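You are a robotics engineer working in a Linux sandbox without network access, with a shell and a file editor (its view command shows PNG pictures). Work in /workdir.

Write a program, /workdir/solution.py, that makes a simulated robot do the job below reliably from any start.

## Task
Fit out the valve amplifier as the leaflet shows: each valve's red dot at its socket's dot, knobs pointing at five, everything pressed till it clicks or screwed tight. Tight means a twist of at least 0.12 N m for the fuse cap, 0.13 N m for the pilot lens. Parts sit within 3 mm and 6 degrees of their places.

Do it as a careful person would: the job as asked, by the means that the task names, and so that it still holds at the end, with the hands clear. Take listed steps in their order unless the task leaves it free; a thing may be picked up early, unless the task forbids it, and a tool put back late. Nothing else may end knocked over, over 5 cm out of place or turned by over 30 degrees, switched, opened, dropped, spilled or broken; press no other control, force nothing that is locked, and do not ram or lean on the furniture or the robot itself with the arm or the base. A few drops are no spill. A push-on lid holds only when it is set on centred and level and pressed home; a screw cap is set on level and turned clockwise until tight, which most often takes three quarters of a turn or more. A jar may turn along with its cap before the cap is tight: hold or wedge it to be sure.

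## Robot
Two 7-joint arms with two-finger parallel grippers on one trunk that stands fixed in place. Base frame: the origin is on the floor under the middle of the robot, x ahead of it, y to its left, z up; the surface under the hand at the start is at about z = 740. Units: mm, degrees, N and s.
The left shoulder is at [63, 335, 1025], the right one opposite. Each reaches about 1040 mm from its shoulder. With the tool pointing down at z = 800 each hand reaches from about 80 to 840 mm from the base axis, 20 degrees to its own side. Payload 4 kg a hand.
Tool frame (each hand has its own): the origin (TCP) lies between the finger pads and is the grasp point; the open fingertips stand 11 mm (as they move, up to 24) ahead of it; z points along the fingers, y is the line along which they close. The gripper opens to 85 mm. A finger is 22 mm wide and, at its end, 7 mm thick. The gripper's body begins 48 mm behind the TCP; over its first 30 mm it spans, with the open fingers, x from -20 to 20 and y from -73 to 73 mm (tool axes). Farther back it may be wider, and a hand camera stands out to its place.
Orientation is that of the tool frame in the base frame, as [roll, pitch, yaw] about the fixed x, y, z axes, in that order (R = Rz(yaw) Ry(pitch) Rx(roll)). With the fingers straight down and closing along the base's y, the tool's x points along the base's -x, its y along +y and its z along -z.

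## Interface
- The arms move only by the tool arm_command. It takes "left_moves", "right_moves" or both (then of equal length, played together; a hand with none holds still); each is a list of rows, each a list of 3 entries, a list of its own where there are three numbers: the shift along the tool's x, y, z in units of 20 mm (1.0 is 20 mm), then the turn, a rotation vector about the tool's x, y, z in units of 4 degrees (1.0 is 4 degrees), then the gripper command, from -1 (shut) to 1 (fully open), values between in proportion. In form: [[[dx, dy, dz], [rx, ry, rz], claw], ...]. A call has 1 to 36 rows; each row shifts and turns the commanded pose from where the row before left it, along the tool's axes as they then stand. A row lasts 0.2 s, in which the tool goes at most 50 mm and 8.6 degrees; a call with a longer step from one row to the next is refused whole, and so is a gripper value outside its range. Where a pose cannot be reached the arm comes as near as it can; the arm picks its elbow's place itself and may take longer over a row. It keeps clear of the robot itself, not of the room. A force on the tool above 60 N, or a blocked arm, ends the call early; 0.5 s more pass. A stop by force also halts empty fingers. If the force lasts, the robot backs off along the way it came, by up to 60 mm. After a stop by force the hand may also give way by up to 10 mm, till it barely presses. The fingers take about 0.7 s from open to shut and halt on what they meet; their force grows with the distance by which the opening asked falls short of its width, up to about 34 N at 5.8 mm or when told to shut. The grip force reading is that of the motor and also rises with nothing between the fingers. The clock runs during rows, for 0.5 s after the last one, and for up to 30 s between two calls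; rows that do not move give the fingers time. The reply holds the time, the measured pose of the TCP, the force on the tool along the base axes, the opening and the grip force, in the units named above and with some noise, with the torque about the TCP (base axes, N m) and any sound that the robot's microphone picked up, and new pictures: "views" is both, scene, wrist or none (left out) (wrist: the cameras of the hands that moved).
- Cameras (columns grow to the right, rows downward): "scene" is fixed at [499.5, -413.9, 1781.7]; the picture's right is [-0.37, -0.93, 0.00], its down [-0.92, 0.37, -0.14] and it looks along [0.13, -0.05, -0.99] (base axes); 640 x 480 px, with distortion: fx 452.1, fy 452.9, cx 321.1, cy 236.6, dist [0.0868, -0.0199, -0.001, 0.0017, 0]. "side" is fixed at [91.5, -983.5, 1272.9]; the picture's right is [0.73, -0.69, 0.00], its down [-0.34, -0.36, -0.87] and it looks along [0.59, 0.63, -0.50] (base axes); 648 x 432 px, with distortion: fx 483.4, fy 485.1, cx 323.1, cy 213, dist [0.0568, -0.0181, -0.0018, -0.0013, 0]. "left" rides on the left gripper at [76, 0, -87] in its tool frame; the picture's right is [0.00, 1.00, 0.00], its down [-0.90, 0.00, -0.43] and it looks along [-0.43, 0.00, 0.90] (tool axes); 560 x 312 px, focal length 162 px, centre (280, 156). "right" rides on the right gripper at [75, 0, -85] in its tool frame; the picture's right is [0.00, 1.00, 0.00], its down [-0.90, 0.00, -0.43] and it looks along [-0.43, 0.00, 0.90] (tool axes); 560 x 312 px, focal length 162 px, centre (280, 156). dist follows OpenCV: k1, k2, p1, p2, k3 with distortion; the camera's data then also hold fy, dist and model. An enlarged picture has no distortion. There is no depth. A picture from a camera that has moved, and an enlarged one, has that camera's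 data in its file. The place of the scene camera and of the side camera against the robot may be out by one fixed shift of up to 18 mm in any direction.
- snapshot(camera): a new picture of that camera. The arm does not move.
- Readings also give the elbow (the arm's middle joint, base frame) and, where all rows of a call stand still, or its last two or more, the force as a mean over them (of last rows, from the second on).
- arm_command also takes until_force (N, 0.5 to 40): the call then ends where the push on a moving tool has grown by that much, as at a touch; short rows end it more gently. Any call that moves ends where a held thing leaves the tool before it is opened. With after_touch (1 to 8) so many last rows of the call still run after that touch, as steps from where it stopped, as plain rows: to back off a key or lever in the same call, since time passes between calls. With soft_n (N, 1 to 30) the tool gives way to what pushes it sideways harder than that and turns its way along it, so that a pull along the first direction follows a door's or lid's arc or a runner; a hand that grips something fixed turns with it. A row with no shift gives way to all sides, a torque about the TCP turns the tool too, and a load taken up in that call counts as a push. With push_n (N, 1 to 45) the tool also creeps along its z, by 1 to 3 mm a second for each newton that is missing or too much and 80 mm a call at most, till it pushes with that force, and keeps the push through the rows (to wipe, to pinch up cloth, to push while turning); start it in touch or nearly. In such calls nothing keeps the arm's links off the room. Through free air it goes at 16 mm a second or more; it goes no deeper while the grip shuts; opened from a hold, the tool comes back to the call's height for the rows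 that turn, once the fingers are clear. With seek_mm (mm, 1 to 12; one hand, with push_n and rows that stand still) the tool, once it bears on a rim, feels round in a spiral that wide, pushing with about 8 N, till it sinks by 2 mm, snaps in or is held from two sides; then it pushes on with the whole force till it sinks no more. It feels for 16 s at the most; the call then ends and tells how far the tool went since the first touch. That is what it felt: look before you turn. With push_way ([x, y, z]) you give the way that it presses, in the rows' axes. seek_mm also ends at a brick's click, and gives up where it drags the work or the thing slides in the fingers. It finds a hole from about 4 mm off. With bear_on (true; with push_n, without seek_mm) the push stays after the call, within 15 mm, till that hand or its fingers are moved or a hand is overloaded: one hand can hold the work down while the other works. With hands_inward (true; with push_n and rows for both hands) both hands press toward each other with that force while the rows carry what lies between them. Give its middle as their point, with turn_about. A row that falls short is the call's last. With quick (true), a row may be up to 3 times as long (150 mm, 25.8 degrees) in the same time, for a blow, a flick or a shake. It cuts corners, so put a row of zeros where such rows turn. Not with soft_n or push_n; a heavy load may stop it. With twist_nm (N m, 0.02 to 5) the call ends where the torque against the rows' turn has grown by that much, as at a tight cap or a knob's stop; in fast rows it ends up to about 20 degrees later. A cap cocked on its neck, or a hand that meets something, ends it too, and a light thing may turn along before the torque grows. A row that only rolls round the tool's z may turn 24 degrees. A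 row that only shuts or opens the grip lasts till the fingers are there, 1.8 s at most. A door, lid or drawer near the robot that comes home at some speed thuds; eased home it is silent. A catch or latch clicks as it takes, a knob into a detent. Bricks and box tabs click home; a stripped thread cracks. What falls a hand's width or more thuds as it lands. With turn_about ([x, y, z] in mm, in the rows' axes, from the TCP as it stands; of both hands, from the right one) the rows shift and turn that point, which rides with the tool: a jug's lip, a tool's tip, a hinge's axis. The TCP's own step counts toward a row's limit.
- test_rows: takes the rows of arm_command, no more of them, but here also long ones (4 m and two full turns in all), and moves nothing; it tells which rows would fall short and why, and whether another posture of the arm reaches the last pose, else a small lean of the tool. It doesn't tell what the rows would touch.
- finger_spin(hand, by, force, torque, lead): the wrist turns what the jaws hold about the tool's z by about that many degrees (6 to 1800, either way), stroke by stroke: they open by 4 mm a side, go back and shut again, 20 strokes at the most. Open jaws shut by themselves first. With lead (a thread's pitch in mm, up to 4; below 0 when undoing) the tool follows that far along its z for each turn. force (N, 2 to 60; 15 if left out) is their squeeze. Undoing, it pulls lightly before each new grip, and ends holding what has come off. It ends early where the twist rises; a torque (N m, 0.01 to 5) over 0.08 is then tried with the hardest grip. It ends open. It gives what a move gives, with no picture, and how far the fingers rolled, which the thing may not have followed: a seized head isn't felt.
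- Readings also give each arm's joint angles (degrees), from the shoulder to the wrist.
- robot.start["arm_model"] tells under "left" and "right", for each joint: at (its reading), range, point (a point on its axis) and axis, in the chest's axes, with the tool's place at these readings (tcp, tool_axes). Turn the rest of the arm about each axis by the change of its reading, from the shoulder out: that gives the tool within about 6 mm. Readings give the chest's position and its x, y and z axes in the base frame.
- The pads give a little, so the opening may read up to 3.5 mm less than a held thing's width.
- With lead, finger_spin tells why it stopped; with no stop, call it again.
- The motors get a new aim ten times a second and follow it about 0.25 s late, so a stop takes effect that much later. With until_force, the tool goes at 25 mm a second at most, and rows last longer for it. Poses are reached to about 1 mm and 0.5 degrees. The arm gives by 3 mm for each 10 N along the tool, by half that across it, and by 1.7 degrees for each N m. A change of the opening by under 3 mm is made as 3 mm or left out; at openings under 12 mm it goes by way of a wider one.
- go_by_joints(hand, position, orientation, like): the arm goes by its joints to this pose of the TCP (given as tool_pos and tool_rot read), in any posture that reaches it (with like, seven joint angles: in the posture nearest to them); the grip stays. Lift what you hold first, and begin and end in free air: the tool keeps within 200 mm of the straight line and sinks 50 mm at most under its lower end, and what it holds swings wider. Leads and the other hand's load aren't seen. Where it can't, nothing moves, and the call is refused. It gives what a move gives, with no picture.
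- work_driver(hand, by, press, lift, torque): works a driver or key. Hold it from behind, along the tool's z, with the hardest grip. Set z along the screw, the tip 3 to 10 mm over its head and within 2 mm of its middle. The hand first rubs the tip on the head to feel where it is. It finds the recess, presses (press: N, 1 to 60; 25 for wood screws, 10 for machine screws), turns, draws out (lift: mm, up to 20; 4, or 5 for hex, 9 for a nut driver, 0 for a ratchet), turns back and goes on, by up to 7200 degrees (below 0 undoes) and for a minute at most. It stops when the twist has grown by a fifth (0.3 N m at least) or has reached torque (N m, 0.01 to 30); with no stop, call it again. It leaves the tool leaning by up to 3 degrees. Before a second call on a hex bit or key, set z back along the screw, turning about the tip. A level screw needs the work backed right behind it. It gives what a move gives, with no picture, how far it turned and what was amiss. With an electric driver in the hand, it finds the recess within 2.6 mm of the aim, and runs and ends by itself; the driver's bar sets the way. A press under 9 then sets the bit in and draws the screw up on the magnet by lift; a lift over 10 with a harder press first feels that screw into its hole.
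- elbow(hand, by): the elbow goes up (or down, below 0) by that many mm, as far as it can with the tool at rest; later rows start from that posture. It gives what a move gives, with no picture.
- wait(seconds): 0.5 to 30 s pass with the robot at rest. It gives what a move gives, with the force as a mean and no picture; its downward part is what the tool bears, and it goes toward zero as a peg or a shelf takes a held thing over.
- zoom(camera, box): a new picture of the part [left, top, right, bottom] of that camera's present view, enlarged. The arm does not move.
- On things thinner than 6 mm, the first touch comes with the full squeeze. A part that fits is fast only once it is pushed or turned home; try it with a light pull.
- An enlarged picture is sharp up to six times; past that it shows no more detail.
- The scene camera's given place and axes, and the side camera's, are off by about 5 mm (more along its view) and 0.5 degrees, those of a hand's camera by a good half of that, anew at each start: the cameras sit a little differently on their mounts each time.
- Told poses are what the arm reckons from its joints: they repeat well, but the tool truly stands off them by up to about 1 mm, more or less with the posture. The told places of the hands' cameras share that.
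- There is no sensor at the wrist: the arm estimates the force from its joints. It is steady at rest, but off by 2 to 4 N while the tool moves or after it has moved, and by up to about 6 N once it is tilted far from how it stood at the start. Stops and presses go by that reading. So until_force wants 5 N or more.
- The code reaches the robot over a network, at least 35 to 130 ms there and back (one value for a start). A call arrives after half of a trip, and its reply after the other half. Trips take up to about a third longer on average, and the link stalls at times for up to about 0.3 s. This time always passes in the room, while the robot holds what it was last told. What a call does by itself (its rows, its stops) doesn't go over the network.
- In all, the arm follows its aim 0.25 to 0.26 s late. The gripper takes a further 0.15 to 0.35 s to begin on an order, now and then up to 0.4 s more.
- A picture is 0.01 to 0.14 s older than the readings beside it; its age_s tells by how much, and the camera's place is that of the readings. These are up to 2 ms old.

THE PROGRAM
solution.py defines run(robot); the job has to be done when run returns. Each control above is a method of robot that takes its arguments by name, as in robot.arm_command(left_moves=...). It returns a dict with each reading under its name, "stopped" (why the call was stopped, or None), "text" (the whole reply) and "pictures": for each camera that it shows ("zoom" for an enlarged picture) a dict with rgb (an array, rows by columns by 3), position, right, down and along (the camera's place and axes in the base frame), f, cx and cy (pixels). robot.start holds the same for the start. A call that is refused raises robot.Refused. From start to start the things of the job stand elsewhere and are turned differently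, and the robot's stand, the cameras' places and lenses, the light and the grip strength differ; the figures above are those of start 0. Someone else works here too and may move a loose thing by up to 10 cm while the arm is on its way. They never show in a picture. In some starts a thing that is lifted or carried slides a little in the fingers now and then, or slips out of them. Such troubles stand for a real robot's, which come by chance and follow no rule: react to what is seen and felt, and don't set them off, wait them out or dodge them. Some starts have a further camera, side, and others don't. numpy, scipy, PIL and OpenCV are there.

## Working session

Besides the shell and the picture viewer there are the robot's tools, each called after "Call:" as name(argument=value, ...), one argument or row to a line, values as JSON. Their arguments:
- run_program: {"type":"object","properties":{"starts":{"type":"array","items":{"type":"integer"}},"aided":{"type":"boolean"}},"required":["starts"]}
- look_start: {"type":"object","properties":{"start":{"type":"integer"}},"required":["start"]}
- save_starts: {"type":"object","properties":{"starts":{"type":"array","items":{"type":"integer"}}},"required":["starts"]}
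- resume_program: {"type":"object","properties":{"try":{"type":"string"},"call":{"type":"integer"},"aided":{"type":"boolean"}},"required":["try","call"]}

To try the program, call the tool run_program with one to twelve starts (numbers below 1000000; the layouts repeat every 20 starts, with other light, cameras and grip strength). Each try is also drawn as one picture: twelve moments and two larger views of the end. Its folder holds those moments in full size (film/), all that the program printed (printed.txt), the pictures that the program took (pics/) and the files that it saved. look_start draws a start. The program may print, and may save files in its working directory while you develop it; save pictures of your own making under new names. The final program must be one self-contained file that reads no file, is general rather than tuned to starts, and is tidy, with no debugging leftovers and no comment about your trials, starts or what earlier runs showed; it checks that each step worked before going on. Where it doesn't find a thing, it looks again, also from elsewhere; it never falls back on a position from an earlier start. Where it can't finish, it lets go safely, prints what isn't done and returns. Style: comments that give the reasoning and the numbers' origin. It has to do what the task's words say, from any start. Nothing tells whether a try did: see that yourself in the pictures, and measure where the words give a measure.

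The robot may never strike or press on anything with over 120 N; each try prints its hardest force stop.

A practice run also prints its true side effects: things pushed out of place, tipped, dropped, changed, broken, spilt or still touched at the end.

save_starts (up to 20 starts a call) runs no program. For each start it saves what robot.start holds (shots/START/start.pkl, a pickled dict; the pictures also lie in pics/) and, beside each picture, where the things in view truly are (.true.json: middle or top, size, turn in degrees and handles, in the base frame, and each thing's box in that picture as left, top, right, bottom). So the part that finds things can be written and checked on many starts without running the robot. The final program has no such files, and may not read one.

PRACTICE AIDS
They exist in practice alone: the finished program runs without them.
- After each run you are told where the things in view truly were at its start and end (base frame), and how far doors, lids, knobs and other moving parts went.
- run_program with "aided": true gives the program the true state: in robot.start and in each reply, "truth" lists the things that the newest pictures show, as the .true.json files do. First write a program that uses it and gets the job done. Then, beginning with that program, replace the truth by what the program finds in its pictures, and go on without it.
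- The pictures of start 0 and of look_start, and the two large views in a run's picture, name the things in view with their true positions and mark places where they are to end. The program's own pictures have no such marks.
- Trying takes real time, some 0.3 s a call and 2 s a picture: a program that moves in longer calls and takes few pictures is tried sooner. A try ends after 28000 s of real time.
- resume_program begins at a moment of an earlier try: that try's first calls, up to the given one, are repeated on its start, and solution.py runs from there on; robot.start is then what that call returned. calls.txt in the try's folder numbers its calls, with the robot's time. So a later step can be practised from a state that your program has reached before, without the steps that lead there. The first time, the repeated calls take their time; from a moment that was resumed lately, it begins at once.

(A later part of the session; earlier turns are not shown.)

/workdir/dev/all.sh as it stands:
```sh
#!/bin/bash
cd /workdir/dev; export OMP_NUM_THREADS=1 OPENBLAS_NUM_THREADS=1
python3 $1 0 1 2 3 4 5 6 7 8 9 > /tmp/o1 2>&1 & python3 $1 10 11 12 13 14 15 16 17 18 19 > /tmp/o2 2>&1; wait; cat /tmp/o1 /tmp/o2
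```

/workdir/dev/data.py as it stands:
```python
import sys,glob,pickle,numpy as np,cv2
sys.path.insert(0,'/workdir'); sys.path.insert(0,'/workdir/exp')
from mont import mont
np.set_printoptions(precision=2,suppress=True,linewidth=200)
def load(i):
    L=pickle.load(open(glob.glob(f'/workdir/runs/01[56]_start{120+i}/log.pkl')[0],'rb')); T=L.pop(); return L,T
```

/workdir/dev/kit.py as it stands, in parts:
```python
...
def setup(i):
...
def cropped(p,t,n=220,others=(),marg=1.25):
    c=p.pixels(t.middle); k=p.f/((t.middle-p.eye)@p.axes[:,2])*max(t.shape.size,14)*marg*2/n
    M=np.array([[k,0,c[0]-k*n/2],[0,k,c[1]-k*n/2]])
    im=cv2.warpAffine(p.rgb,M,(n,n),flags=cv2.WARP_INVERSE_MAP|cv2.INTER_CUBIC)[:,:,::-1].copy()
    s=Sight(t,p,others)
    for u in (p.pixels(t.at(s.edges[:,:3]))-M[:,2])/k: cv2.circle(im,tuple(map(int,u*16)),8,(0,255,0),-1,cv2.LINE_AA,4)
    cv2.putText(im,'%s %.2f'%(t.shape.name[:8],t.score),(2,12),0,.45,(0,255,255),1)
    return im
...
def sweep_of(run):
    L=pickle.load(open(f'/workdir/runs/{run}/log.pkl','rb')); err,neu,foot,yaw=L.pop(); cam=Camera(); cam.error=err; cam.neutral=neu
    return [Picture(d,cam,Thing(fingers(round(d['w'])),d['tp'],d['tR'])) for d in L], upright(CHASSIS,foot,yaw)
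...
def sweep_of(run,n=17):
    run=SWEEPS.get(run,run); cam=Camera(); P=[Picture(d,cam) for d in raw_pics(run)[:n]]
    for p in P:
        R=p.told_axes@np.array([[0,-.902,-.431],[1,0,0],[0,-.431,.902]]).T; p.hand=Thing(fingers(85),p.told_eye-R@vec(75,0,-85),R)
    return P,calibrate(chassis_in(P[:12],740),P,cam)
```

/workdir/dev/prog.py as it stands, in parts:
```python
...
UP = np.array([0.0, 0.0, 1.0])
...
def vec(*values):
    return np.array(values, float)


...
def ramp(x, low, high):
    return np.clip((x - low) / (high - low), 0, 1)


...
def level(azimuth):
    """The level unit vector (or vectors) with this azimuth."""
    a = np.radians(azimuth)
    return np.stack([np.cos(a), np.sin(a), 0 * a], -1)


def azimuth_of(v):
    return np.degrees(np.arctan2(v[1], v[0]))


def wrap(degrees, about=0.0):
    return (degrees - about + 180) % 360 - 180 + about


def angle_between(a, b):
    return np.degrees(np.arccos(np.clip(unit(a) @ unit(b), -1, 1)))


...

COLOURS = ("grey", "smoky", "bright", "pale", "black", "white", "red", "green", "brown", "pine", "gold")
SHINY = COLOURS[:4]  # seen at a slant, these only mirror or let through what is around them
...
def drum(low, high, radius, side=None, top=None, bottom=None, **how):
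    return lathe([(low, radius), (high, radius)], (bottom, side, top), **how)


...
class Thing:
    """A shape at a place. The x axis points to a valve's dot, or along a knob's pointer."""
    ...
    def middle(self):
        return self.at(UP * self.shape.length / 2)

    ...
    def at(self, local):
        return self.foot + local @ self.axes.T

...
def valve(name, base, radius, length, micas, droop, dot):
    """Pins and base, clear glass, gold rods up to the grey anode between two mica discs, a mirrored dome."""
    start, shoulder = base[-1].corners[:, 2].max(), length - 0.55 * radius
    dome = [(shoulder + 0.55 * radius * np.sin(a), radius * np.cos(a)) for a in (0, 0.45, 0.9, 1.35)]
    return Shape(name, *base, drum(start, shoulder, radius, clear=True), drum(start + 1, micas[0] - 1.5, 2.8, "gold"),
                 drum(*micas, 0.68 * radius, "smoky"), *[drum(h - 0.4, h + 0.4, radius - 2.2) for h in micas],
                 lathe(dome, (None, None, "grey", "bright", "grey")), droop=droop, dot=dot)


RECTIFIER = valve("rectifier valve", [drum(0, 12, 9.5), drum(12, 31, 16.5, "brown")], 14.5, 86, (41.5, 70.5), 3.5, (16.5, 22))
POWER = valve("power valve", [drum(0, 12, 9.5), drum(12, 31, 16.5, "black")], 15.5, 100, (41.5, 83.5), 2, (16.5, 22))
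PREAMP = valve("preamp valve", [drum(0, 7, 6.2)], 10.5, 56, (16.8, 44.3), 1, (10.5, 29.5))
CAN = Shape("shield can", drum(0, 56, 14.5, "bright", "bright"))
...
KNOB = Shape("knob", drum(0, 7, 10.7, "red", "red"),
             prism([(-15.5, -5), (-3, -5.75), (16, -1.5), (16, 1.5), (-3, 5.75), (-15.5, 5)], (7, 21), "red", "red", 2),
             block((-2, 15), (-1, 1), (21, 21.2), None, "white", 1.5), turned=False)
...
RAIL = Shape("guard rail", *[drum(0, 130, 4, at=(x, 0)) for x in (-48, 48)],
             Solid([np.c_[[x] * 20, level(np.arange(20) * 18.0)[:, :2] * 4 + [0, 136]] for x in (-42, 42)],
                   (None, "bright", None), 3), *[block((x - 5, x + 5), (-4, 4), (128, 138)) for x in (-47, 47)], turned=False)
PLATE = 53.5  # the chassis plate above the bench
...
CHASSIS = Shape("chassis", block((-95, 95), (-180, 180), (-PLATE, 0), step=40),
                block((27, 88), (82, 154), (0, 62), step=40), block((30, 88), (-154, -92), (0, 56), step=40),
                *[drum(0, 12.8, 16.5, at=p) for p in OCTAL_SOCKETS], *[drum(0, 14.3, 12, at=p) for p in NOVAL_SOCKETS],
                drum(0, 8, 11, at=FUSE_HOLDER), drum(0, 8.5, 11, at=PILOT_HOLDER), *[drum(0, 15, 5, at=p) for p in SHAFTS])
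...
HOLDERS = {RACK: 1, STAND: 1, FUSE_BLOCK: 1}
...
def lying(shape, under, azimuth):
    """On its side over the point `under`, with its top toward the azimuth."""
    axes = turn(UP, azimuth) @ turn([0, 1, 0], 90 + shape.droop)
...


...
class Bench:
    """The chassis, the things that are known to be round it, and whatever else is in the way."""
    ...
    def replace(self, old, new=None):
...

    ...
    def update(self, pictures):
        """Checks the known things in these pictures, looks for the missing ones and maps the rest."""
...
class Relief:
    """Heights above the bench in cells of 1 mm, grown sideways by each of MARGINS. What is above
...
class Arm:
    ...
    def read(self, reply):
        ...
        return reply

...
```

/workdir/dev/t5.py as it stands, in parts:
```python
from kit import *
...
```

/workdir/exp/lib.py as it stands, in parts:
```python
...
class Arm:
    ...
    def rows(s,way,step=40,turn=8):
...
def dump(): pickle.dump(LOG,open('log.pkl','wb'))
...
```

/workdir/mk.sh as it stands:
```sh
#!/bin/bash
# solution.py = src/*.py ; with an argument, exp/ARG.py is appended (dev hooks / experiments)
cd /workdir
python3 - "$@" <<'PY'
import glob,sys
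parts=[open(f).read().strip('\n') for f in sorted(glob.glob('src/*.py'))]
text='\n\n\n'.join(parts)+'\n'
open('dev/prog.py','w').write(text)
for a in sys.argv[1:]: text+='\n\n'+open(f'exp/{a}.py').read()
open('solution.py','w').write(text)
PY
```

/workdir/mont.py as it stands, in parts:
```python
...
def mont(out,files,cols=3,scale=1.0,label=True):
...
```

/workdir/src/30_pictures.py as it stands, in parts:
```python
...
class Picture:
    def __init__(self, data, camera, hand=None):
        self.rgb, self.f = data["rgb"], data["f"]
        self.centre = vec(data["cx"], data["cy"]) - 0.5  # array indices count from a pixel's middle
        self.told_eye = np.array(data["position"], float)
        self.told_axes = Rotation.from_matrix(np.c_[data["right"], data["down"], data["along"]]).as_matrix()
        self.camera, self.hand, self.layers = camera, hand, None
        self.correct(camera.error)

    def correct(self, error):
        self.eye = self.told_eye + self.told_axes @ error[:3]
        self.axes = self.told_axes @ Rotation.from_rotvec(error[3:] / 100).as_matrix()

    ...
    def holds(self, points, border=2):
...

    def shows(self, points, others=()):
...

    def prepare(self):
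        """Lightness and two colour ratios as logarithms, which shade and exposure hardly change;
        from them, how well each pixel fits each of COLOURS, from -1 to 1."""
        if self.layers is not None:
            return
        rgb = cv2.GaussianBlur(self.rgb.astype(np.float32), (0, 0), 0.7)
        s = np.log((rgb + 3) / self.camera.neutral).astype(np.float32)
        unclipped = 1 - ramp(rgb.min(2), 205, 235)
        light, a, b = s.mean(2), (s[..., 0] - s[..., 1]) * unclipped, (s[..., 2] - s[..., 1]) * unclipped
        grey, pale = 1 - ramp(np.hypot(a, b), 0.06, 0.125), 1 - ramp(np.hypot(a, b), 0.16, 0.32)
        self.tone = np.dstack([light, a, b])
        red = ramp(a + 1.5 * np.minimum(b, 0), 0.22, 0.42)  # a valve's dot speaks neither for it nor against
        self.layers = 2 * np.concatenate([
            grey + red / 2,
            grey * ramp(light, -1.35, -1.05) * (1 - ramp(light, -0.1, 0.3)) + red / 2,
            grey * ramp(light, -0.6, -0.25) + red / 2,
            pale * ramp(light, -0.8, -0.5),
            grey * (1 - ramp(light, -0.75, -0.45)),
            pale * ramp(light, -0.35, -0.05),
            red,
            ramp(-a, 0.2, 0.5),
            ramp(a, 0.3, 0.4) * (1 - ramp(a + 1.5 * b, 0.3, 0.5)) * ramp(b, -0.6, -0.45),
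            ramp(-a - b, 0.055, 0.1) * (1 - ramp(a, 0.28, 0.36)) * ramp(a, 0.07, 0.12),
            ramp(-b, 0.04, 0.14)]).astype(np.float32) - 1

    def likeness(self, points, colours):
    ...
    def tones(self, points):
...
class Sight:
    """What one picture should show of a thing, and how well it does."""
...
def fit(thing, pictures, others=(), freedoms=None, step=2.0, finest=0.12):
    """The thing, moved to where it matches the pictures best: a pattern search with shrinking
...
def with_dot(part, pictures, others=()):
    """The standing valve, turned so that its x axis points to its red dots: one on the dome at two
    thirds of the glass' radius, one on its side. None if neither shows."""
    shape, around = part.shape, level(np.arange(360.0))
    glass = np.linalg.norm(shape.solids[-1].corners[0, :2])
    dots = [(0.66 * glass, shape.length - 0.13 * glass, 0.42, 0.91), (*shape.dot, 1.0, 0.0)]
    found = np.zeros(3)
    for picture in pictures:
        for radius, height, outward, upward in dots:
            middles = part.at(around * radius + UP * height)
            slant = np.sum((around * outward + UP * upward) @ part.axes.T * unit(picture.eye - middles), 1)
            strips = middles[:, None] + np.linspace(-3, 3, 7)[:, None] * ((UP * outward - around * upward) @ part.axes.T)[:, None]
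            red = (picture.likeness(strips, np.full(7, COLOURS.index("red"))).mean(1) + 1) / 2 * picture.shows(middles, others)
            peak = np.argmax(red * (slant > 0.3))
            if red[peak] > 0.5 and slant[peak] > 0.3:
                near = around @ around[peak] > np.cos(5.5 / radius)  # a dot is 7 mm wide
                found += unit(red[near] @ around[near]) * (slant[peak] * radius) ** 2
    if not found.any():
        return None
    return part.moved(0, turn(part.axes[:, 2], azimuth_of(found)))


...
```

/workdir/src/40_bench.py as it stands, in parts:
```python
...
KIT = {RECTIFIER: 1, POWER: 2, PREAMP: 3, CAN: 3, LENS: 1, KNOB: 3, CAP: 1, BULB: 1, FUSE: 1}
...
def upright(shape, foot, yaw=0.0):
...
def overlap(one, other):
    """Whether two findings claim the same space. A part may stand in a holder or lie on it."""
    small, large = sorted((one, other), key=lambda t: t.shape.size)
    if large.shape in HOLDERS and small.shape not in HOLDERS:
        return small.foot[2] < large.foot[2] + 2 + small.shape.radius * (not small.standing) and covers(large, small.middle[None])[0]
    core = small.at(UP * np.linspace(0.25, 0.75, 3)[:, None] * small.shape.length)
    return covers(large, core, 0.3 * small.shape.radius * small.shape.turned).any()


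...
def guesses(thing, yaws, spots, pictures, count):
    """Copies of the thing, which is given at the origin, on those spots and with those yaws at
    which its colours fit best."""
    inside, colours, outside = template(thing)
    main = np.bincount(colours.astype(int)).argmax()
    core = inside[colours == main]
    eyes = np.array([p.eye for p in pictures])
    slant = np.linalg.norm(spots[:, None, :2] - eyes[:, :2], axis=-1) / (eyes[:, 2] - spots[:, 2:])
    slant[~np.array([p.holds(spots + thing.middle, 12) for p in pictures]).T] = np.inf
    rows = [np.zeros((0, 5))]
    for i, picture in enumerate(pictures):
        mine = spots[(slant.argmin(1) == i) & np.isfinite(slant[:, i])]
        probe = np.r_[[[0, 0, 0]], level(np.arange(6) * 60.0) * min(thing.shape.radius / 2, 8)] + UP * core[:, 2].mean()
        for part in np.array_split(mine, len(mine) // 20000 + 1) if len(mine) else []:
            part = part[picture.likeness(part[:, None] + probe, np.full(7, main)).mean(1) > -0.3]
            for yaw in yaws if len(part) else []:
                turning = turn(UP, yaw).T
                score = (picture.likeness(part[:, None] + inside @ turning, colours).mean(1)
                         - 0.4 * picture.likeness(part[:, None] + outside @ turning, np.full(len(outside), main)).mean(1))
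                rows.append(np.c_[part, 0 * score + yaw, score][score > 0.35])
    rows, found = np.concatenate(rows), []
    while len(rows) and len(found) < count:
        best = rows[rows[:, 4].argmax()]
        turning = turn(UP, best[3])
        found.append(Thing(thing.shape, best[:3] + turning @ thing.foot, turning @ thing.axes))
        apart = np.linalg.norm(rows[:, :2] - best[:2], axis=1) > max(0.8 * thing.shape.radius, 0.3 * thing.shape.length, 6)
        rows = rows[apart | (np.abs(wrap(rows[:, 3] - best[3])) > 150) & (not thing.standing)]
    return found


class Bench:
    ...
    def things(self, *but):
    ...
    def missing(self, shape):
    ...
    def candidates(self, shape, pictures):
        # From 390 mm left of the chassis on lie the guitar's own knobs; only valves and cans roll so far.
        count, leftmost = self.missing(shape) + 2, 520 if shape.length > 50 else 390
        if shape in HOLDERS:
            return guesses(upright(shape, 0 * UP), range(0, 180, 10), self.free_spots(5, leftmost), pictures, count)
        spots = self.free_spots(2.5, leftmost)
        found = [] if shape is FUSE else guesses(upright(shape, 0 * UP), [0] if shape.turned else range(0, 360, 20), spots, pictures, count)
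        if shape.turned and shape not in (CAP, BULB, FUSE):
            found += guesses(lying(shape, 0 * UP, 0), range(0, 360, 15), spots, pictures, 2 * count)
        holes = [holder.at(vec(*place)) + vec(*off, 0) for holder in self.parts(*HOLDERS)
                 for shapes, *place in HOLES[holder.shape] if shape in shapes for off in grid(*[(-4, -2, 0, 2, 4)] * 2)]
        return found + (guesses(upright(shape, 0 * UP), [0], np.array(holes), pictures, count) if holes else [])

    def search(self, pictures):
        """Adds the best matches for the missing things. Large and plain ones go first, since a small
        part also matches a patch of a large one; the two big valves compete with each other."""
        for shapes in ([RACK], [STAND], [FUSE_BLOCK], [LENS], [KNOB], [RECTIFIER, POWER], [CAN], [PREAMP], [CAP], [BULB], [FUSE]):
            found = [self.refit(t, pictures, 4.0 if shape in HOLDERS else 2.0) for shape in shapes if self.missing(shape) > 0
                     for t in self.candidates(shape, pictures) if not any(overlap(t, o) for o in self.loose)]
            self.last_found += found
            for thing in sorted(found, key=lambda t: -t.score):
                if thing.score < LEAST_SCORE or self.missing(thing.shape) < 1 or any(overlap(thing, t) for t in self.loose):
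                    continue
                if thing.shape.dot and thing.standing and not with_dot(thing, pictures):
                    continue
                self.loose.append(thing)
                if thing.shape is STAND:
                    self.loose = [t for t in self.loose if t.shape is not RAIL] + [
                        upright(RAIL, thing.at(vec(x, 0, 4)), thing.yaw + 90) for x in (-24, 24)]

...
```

View /workdir/v/a.png

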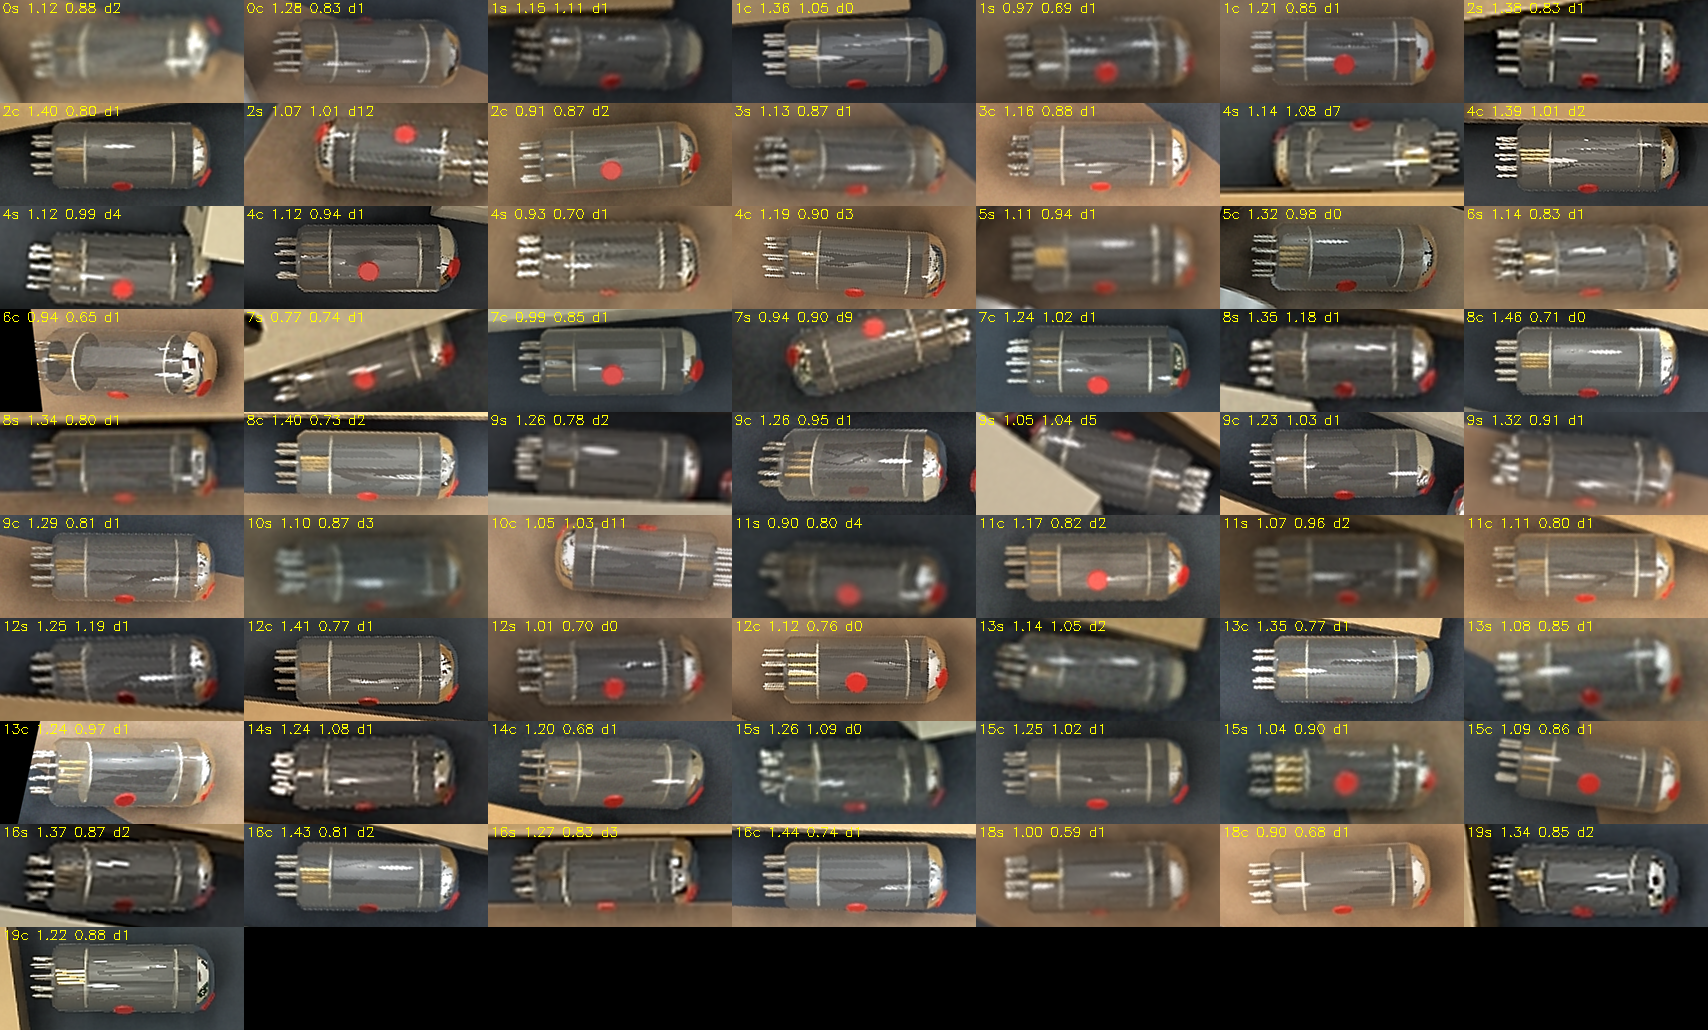

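```bash
cd /workdir; python3 - <<'EOF'
s=open('src/20_shapes.py').read()
s=s.replace('"pine", "gold")','"pine", "gold", "glint")')
open('src/20_shapes.py','w').write(s)
s=open('src/30_pictures.py').read()
s=s.replace("""            ramp(-b, 0.04, 0.14)]).astype(np.float32) - 1""","""            ramp(-b, 0.04, 0.14),
            ramp(light - cv2.GaussianBlur(light, (0, 0), 2.5 / self.grain), 0.02, 0.15)]).astype(np.float32) - 1""")
s=s.replace("""        self.correct(camera.error)

""","""        self.correct(camera.error)
        self.grain = np.clip((self.eye[2] - 760) / max(-self.axes[2, 2], 0.5) / self.f, 0.1, 2)  # mm to a pixel

""",1)
open('src/30_pictures.py','w').write(s)
s=open('src/25_parts.py').read()
s=s.replace("*[drum(h - 0.4, h + 0.4, radius - 2.2) for h in micas]",'*[drum(h - 0.5, h + 0.5, radius - 2.2, "glint") for h in micas]')
open('src/25_parts.py','w').write(s)
EOF
./mk.sh e14
cat > dev/t10.py <<'EOF'
from kit import *
import prog
cases=[]
if os.path.exists('/tmp/cases.pkl'): cases=pickle.load(open('/tmp/cases.pkl','rb'))
else:
  for i in range(20):
    P,ch=sweep_of(i); Q,T,_=setup(i)
    for t in T:
        if 'valve' not in t['name'] or t['tilt']<45 or t['centre'][2]>758: continue
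        c=vec(*t['centre'])+[-.5,-.7,0]
        cl=[q for q in Q[17:] if q.holds(c,60) and np.linalg.norm(q.eye-c)<260]
        for tag,S in (('s',sorted([p for p in P[:12] if p.shows(c+vec(30,0,0)*[[1],[-1]],[ch]).all()],key=lambda p:angle_between(p.eye-c,UP))[:2]),('c',cl[:1])):
            for p in S: p.hand=None
            if S: cases.append((i,tag,t['name'],c,t['yaw'],ch.foot[2]-PLATE,S))
  pickle.dump(cases,open('/tmp/cases.pkl','wb'))
def trial(SH,name,tags='sc'):
    res={}
    for i,tag,n,c,yaw,z,S in cases:
        if n!=name or tag not in tags: continue
        for p in S: p.layers=None; p.grain=np.clip((p.eye[2]-760)/max(-p.axes[2,2],.5)/p.f,.1,2)
        F=[fit(lying(SH,vec(*c[:2],z)+level(yaw+a)*d,yaw+a),S,step=2,finest=.25) for a in (90,-90) for d in (-7,0,7)]
        F.sort(key=lambda f:-f.score); b=F[0]; o=[f for f in F if f.axes[:,2]@b.axes[:,2]<0][0]
        res.setdefault(tag,[]).append((i,b.score,b.score-o.score,np.linalg.norm(b.middle[:2]-c[:2]),azimuth_of(b.axes[:,2])))
    for tag,r in res.items():
        r=np.array(r); print(name,tag,'n',len(r),'score',np.percentile(r[:,1],[0,10,50]),'margin',np.percentile(r[:,2],[0,10,25,50]),'d',np.percentile(r[:,3],[50,90]),'far',r[r[:,3]>3.5][:,[0,3]].round().tolist(),flush=True)
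if __name__=='__main__':
    trial(PREAMP,'preamp valve'); trial(POWER,'power valve'); trial(RECTIFIER,'rectifier valve')
EOF
cd dev; time python3 t10.py
```

```text
preamp valve s n 32 score [0.69 0.92 1.04] margin [0.02 0.07 0.17 0.27] d [1.28 2.38] far [[7.0, 11.0]]
preamp valve c n 32 score [0.91 1.03 1.25] margin [0.07 0.2  0.24 0.32] d [1.25 2.09] far []
power valve s n 28 score [0.69 0.71 0.84] margin [0.43 0.54 0.59 0.65] d [1.13 2.17] far [[19.0, 4.0]]
power valve c n 28 score [0.57 0.78 0.95] margin [0.23 0.65 0.71 0.87] d [1.24 2.6 ] far [[10.0, 4.0]]
rectifier valve s n 10 score [1.07 1.07 1.17] margin [0.79 0.85 0.97 1.04] d [1.52 1.91] far []
rectifier valve c n 10 score [1.12 1.13 1.2 ] margin [0.97 1.03 1.14 1.27] d [1.12 2.04] far []
real	1m10.400s
user	0m58.133s
sys	0m12.642s
```

```bash
cd /workdir; cat > dev/t11.py <<'EOF'
from t10 import *
for name in ('preamp valve','power valve','rectifier valve'):
  SH=BYNAME[name]
  for tg in 'sc':
    acc={}
    for i,tag,n,c,yaw,z,S in cases:
        if n!=name or tag!=tg: continue
        b=max([fit(lying(SH,vec(*c[:2],z),yaw+a),S,step=1,finest=.25) for a in (90,-90)],key=lambda f:f.score)
        s=Sight(b,S[0],()); L=S[0].likeness(b.at(s.skin[:,:3]),s.skin[:,3]); tn=S[0].tones(b.at(s.skin[:,:3]))
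        for k in np.unique(s.skin[:,3]):
            m=s.skin[:,3]==k; acc.setdefault(COLOURS[int(k)],[]).append([np.average(L[m],weights=s.skin[m,4]),s.skin[m,4].sum(),*np.median(tn[m],0)])
    for k,v in acc.items(): v=np.array(v); print(name[:6],tg,k,'like',np.percentile(v[:,0],[0,25,50]),'w %.1f'%v[:,1].mean(),'tone',np.percentile(v[:,2:],[5,50,95],axis=0).T.round(2).tolist())
EOF
cd dev; python3 t11.py
```

```text
preamp s grey like [-1.   -0.2   0.09] w 1.3 tone [[-0.56, -0.22, 0.06], [0.03, 0.06, 0.31], [-0.16, -0.07, -0.02]]
preamp s smoky like [0.48 0.74 0.83] w 16.4 tone [[-0.63, -0.51, -0.38], [0.01, 0.02, 0.04], [-0.05, -0.03, -0.01]]
preamp s bright like [0.05 0.05 0.05] w 0.0 tone [[-0.42, -0.42, -0.42], [0.03, 0.03, 0.03], [-0.03, -0.03, -0.03]]
preamp s gold like [-0.39  0.46  0.73] w 5.1 tone [[-0.63, -0.41, -0.15], [0.04, 0.09, 0.13], [-0.29, -0.14, -0.07]]
preamp s glint like [-0.21  0.38  0.54] w 5.3 tone [[-0.48, -0.35, -0.18], [0.01, 0.03, 0.06], [-0.1, -0.07, -0.04]]
preamp c smoky like [0.65 0.79 0.91] w 16.3 tone [[-0.7, -0.54, -0.42], [0.01, 0.02, 0.03], [-0.04, -0.03, -0.02]]
preamp c gold like [-0.04  0.56  0.84] w 5.2 tone [[-0.56, -0.44, -0.21], [0.05, 0.09, 0.13], [-0.27, -0.18, -0.09]]
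preamp c glint like [0.59 0.86 0.95] w 5.3 tone [[-0.37, -0.25, -0.12], [0.02, 0.03, 0.05], [-0.09, -0.07, -0.06]]
preamp c grey like [-1.   -0.97 -0.83] w 0.5 tone [[-0.63, -0.28, -0.1], [-0.03, 0.06, 0.26], [-0.22, -0.17, -0.03]]
preamp c bright like [-1. -1. -1.] w 0.5 tone [[-0.32, -0.32, -0.32], [0.2, 0.2, 0.2], [-0.28, -0.28, -0.28]]
power  s grey like [-0.87 -0.27 -0.07] w 1.3 tone [[-0.25, -0.13, 0.09], [0.03, 0.06, 0.1], [-0.13, -0.08, -0.04]]
power  s smoky like [0.54 0.82 0.87] w 24.9 tone [[-0.65, -0.49, -0.33], [0.01, 0.02, 0.03], [-0.06, -0.04, -0.02]]
power  s black like [-0.03  0.13  0.15] w 24.0 tone [[-1.19, -1.04, -0.89], [0.04, 0.07, 0.1], [-0.11, -0.06, -0.03]]
power  s gold like [-0.09  0.4   0.69] w 5.2 tone [[-0.63, -0.5, -0.34], [0.06, 0.09, 0.12], [-0.26, -0.13, -0.09]]
power  s glint like [-0.13  0.38  0.59] w 7.5 tone [[-0.43, -0.33, -0.21], [0.03, 0.05, 0.06], [-0.1, -0.09, -0.06]]
power  c smoky like [0.63 0.85 0.91] w 24.6 tone [[-0.63, -0.52, -0.34], [0.01, 0.02, 0.03], [-0.04, -0.03, -0.02]]
power  c black like [-0.21  0.2   0.27] w 23.5 tone [[-1.2, -1.06, -0.83], [0.03, 0.06, 0.1], [-0.11, -0.05, -0.03]]
power  c gold like [-0.2   0.62  0.74] w 5.4 tone [[-0.67, -0.49, -0.23], [0.04, 0.09, 0.12], [-0.32, -0.15, -0.07]]
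power  c glint like [-0.01  0.83  0.93] w 7.3 tone [[-0.36, -0.17, -0.08], [0.03, 0.03, 0.05], [-0.09, -0.08, -0.07]]
power  c grey like [-0.89 -0.51  0.24] w 0.9 tone [[-0.45, -0.11, -0.1], [-0.0, 0.07, 0.21], [-0.25, -0.1, -0.05]]
rectif s grey like [-1.   -0.79 -0.32] w 1.4 tone [[-0.46, -0.29, -0.0], [0.07, 0.11, 0.15], [-0.22, -0.06, -0.04]]
rectif s smoky like [0.85 0.89 0.9 ] w 19.9 tone [[-0.62, -0.48, -0.38], [0.01, 0.01, 0.03], [-0.04, -0.03, -0.02]]
rectif s brown like [0.45 0.66 0.68] w 24.0 tone [[-0.67, -0.61, -0.49], [0.46, 0.51, 0.53], [-0.38, -0.34, -0.3]]
rectif s gold like [0.04 0.36 0.65] w 5.3 tone [[-0.61, -0.39, -0.08], [0.07, 0.1, 0.12], [-0.31, -0.14, -0.1]]
rectif s glint like [-0.01  0.33  0.5 ] w 7.1 tone [[-0.45, -0.35, -0.19], [0.03, 0.03, 0.04], [-0.09, -0.07, -0.06]]
rectif c grey like [0.56 0.58 0.61] w 4.8 tone [[-0.26, -0.26, -0.26], [0.03, 0.04, 0.04], [-0.04, -0.04, -0.04]]
rectif c smoky like [0.83 0.94 0.97] w 19.7 tone [[-0.57, -0.47, -0.41], [0.01, 0.02, 0.03], [-0.04, -0.03, -0.02]]
rectif c bright like [-1. -1. -1.] w 0.2 tone [[-0.7, -0.7, -0.7], [0.41, 0.41, 0.41], [-0.32, -0.32, -0.32]]
rectif c brown like [0.34 0.65 0.73] w 23.6 tone [[-0.78, -0.63, -0.57], [0.48, 0.52, 0.54], [-0.45, -0.38, -0.34]]
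rectif c gold like [-0.19  0.38  0.64] w 5.2 tone [[-0.58, -0.48, -0.34], [0.06, 0.1, 0.12], [-0.21, -0.13, -0.09]]
rectif c glint like [0.7  0.86 0.93] w 7.0 tone [[-0.28, -0.19, -0.11], [0.03, 0.03, 0.05], [-0.09, -0.08, -0.07]]
```

```bash
cd /workdir; python3 - <<'EOF'
s=open('src/30_pictures.py').read()
s=s.replace("grey * (1 - ramp(light, -0.75, -0.45)),","(1 - ramp(np.hypot(a - 0.03, b + 0.03), 0.09, 0.15)) * (1 - ramp(light, -0.75, -0.45)),")
s=s.replace("            if red[peak] > 0.5 and slant[peak] > 0.3:","            if slant[peak] > 0.3 and red[peak] > 0.5 and red[peak] - red[[peak - 70, peak - 290]].max() > 0.35:")
open('src/30_pictures.py','w').write(s)
EOF
./mk.sh e14
cat > dev/t12.py <<'EOF'
from kit import *
i=int(sys.argv[1]); c=vec(*map(float,sys.argv[2:4]))
P,ch=sweep_of(i); S=P[:12]; B=Bench(ch); B.update(S)
F=[f for f in B.last_found if np.linalg.norm(f.middle[:2]-c)<45 and f.shape not in HOLDERS]
ims=[]
for f in sorted(F,key=lambda f:-f.score)[:12]:
    print(f.shape.name,f.middle.round(),f.standing,round(f.score,2),f in B.loose,bool(f.shape.dot and f.standing and with_dot(f,S)))
    p=min([p for p in S if p.holds(f.middle)],key=lambda p:angle_between(p.eye-f.middle,UP)); ims.append(cropped(p,f,200))
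mont('../v/%s.png'%sys.argv[4],ims,6)
EOF
cd dev; python3 t12.py 17 721 -141 a & python3 t12.py 13 688 -108 b > /tmp/o2; wait; cat /tmp/o2; cd ..; python3 mont.py v/c.png 1 1 v/a.png v/b.png
```

```text
pilot bulb [ 717. -138.  753.] True 0.75 False False
preamp valve [ 717. -142.  768.] True 0.55 False False
pilot bulb [ 700. -144.  753.] True 0.37 False False
shield can [ 716. -141.  768.] True 0.36 False False
preamp valve [ 712. -146.  751.] False 0.19 False False
preamp valve [686. -79. 754.] False 0.95 False False
power valve [658. -94. 760.] False 0.85 True False
preamp valve [686. -99. 754.] False 0.77 False False
rectifier valve [ 667. -127.  759.] False 0.66 False False
power valve [667. -99. 760.] False 0.59 False False
rectifier valve [ 692. -145.  759.] False 0.29 False False
preamp valve [ 697. -103.  771.] True 0.13 False False
```

View /workdir/v/c.png

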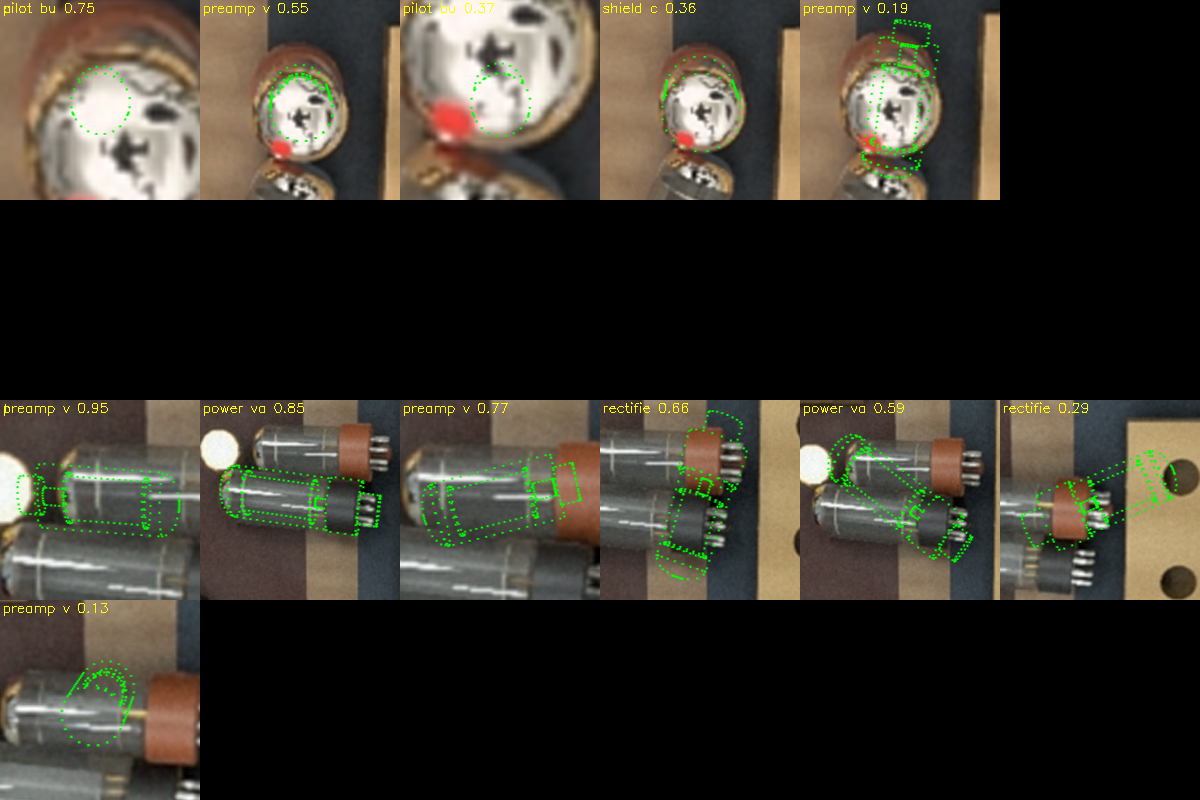

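```bash
cd /workdir; python3 - <<'EOF'
s=open('src/40_bench.py').read()
s=s.replace("""    main = np.bincount(colours.astype(int)).argmax()
    core = inside[colours == main]
""","""    core = np.argsort(np.linalg.norm(inside[:, :2], axis=1))[:12]
    main = np.bincount(colours[core].astype(int)).argmax()
""")
s=s.replace("+ UP * core[:, 2].mean()","+ UP * inside[core, 2].mean()")
s=s.replace("rows = rows[apart | (np.abs(wrap(rows[:, 3] - best[3])) > 150) & (not thing.standing)]","rows = rows[apart | (np.abs(wrap(rows[:, 3] - best[3])) > 50) & (not thing.standing)]")
s=s.replace("count, leftmost = self.missing(shape) + 2, 520 if shape.length > 50 else 390","count, leftmost = self.missing(shape) + 5, 480 if shape.length > 50 else 390")
open('src/40_bench.py','w').write(s)
EOF
./mk.sh e14; dev/all.sh t5.py | cut -c1-420
```

```text
0 15.7 [1.41, 1.34, 1.66] ['low power valve 0.74'] | unused: ['preamp [623. -55.] 1.39', 'preamp [816. -53.] 0.72']
1 16.4 [1.59, 1.43, 1.73] [] | unused: ['preamp [625. -55.] 0.53']
2 15.3 [1.67, 1.68, 1.78] [] | unused: ['preamp [624. -53.] 1.48', 'power  [ 591. -475.] 0.60']
3 13.0 [1.54, 1.32, 1.75] ['low power valve 0.69'] | unused: ['preamp [624. -54.] 1.42', 'preamp [817. -52.] 0.73']
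4 14.6 [1.75, 1.51, 1.74] ['MISS power valve [697.0, -175.0, 776.0] t92'] | unused: ['preamp [624. -54.] 1.46', 'preamp [817. -52.] 0.74']
5 13.3 [1.54, 1.4, 1.69] ['low power valve 0.69'] | unused: ['preamp [624. -54.] 1.39', 'preamp [816. -52.] 0.86']
6 14.9 [1.72, 1.5, 1.79] [] | unused: ['preamp [624. -54.] 1.46', 'power  [ 575. -449.] 0.55']
7 13.0 [1.59, 1.23, 1.68] ['MISS preamp valve [714.0, -297.0, 750.0] t91', 'EXTRA preamp valve [ 724. -293.  752.] False 0.71'] | unused: ['preamp [624. -55.] 1.48', 'preamp [816. -53.] 0.88']
8 13.6 [1.8, 1.39, 1.71] [] | unused: ['preamp [624. -54.] 1.49', 'preamp [816. -52.] 0.65']
9 13.6 [1.76, 1.53, 1.69] ['low power valve 0.65'] | unused: ['preamp [624. -55.] 1.44']
10 15.1 [1.53, 1.42, 1.69] [] | unused: ['preamp [624. -56.] 1.41']
11 14.8 [1.09, 1.13, 1.69] ['MISS rectifier valve [662.0, -169.0, 791.0] t0', 'MISS power valve [603.0, -158.0, 798.0] t0', 'EXTRA rectifier valve [ 601. -159.  792.] True 1.51', 'EXTRA power valve [ 660. -167.  799.] True 0.63'] | unused: ['preamp [624. -55.] 1.43', 'preamp [816. -51.] 0.89']
12 14.8 [1.25, 1.44, 1.72] [] | unused: ['preamp [624. -54.] 1.47']
13 13.4 [1.82, 1.43, 1.63] [] | unused: ['preamp [589. -31.] 1.34', 'preamp [574. -29.] 0.80']
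14 13.5 [1.55, 1.44, 1.76] [] | unused: ['preamp [624. -55.] 1.49', 'preamp [816. -52.] 0.72']
15 14.6 [1.33, 1.36, 1.69] ['low power valve 0.74'] | unused: ['preamp [624. -55.] 1.45', 'preamp [815. -52.] 0.70']
16 16.2 [1.7, 1.54, 1.77] [] | unused: ['preamp [624. -54.] 1.47', 'preamp [817. -51.] 0.67']
17 14.9 [1.6, 1.45, 1.74] ['MISS rectifier valve [721.0, -141.0, 783.0] t0', 'none:rectifier valve'] | unused: ['preamp [624. -55.] 1.43', 'pilot  [ 718. -138.] 0.75']
18 13.0 [1.73, 1.51, 1.7] ['MISS preamp valve [705.0, -245.0, 782.0] t0', 'EXTRA preamp valve [634. -32. 768.] True 1.46'] | unused: ['preamp [ 705. -245.] 0.92', 'preamp [816. -54.] 0.69']
19 12.3 [1.3, 1.52, 1.81] [] | unused: ['preamp [624. -53.] 1.48', 'preamp [816. -51.] 0.61']
```

```bash
cd /workdir; python3 - <<'EOF'
s=open('src/40_bench.py').read()
s=s.replace("[KNOB], [RECTIFIER, POWER], [CAN], [PREAMP]","[KNOB], [CAN], [RECTIFIER, POWER], [PREAMP]")
s=s.replace("0.3 * small.shape.radius * small.shape.turned","0.6 * small.shape.radius * small.shape.turned")
open('src/40_bench.py','w').write(s)
EOF
./mk.sh e14; dev/all.sh t5.py | cut -c1-300
cat > dev/t13.py <<'EOF'
from kit import *
ALL={s.name:s for s in [*HOLDERS,*KIT,RAIL]}
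def bench(i):
    L,cl,foot,yaw=pickle.load(open(f'/workdir/dev/bench{i}.pkl','rb')); B=Bench(upright(CHASSIS,foot,yaw)); B.clutter=cl
    B.loose=[Thing(ALL[n],f,a) for n,f,a,s in L]; return B
if __name__=='__main__':
    ims=[]
    for i in range(20):
        B=bench(i); h=Relief(B.level,B.things()).grown[1]; c=np.kron(B.clutter,np.ones((2,2)))>0
        im=np.dstack([np.clip(h*3.,0,255).astype(np.uint8)]*3); im[c]=(0,0,255); ims.append(cv2.resize(cv2.flip(im[170:760,150:1150],-1),None,fx=.4,fy=.4,interpolation=cv2.INTER_AREA))
    mont('../v/a.png',ims,4)
EOF
cd dev; python3 t13.py
```

```text
0 14.2 [1.41, 1.34, 1.66] ['low power valve 0.74'] | unused: ['preamp [623. -55.] 1.39', 'preamp [816. -53.] 0.72']
1 11.8 [1.59, 1.43, 1.73] [] | unused: ['preamp [625. -55.] 0.53']
2 12.1 [1.67, 1.68, 1.78] [] | unused: ['preamp [624. -53.] 1.48', 'power  [ 591. -475.] 0.64']
3 11.3 [1.54, 1.32, 1.75] ['low power valve 0.69'] | unused: ['preamp [624. -54.] 1.42', 'preamp [817. -52.] 0.73']
4 13.1 [1.75, 1.51, 1.74] ['MISS power valve [697.0, -175.0, 776.0] t92'] | unused: ['preamp [624. -54.] 1.46', 'preamp [817. -52.] 0.74']
5 10.9 [1.54, 1.4, 1.69] ['low power valve 0.69'] | unused: ['preamp [624. -54.] 1.39', 'preamp [816. -52.] 0.86']
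6 12.2 [1.72, 1.5, 1.79] [] | unused: ['preamp [624. -54.] 1.46']
7 10.7 [1.59, 1.23, 1.68] ['MISS preamp valve [714.0, -297.0, 750.0] t91', 'EXTRA preamp valve [ 724. -293.  752.] False 0.71'] | unused: ['preamp [624. -55.] 1.48', 'preamp [816. -53.] 0.88']
8 11.7 [1.8, 1.39, 1.71] [] | unused: ['preamp [624. -54.] 1.49', 'preamp [816. -52.] 0.65']
9 11.6 [1.76, 1.53, 1.69] ['low power valve 0.65'] | unused: ['preamp [624. -55.] 1.44']
10 15.8 [1.53, 1.42, 1.69] [] | unused: ['preamp [624. -56.] 1.41']
11 11.1 [1.09, 1.13, 1.69] ['MISS rectifier valve [662.0, -169.0, 791.0] t0', 'MISS power valve [603.0, -158.0, 798.0] t0', 'EXTRA rectifier valve [ 601. -159.  792.] True 1.51', 'EXTRA power valve [ 660. -167.  799.] True 0.63'] | unused: ['preamp [624. -55.] 1.43', 'preamp [816. -51.] 0.89']
12 11.0 [1.25, 1.44, 1.72] [] | unused: ['preamp [624. -54.] 1.47']
13 12.7 [1.82, 1.43, 1.63] [] | unused: ['preamp [589. -31.] 1.34', 'preamp [574. -29.] 0.80']
14 13.1 [1.55, 1.44, 1.76] [] | unused: ['preamp [624. -55.] 1.49', 'preamp [816. -52.] 0.72']
15 11.3 [1.33, 1.36, 1.69] ['low power valve 0.74'] | unused: ['preamp [624. -55.] 1.45', 'preamp [815. -52.] 0.70']
16 13.7 [1.7, 1.54, 1.77] [] | unused: ['preamp [624. -54.] 1.47', 'preamp [817. -51.] 0.67']
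17 12.1 [1.6, 1.45, 1.74] ['MISS rectifier valve [721.0, -141.0, 783.0] t0', 'MISS power valve [422.0, -264.0, 756.0] t92', 'EXTRA power valve [ 722. -142.  790.] True 0.87', 'none:rectifier valve'] | unused: ['preamp [624. -55.] 1.43', 'fuse c [ 423. -298.] 0.82']
18 10.8 [1.73, 1.51, 1.7] ['MISS preamp valve [705.0, -245.0, 782.0] t0', 'EXTRA preamp valve [634. -32. 768.] True 1.46'] | unused: ['preamp [ 705. -245.] 0.92', 'preamp [816. -54.] 0.69']
19 10.3 [1.3, 1.52, 1.81] [] | unused: ['preamp [624. -53.] 1.48', 'preamp [816. -51.] 0.61']
```

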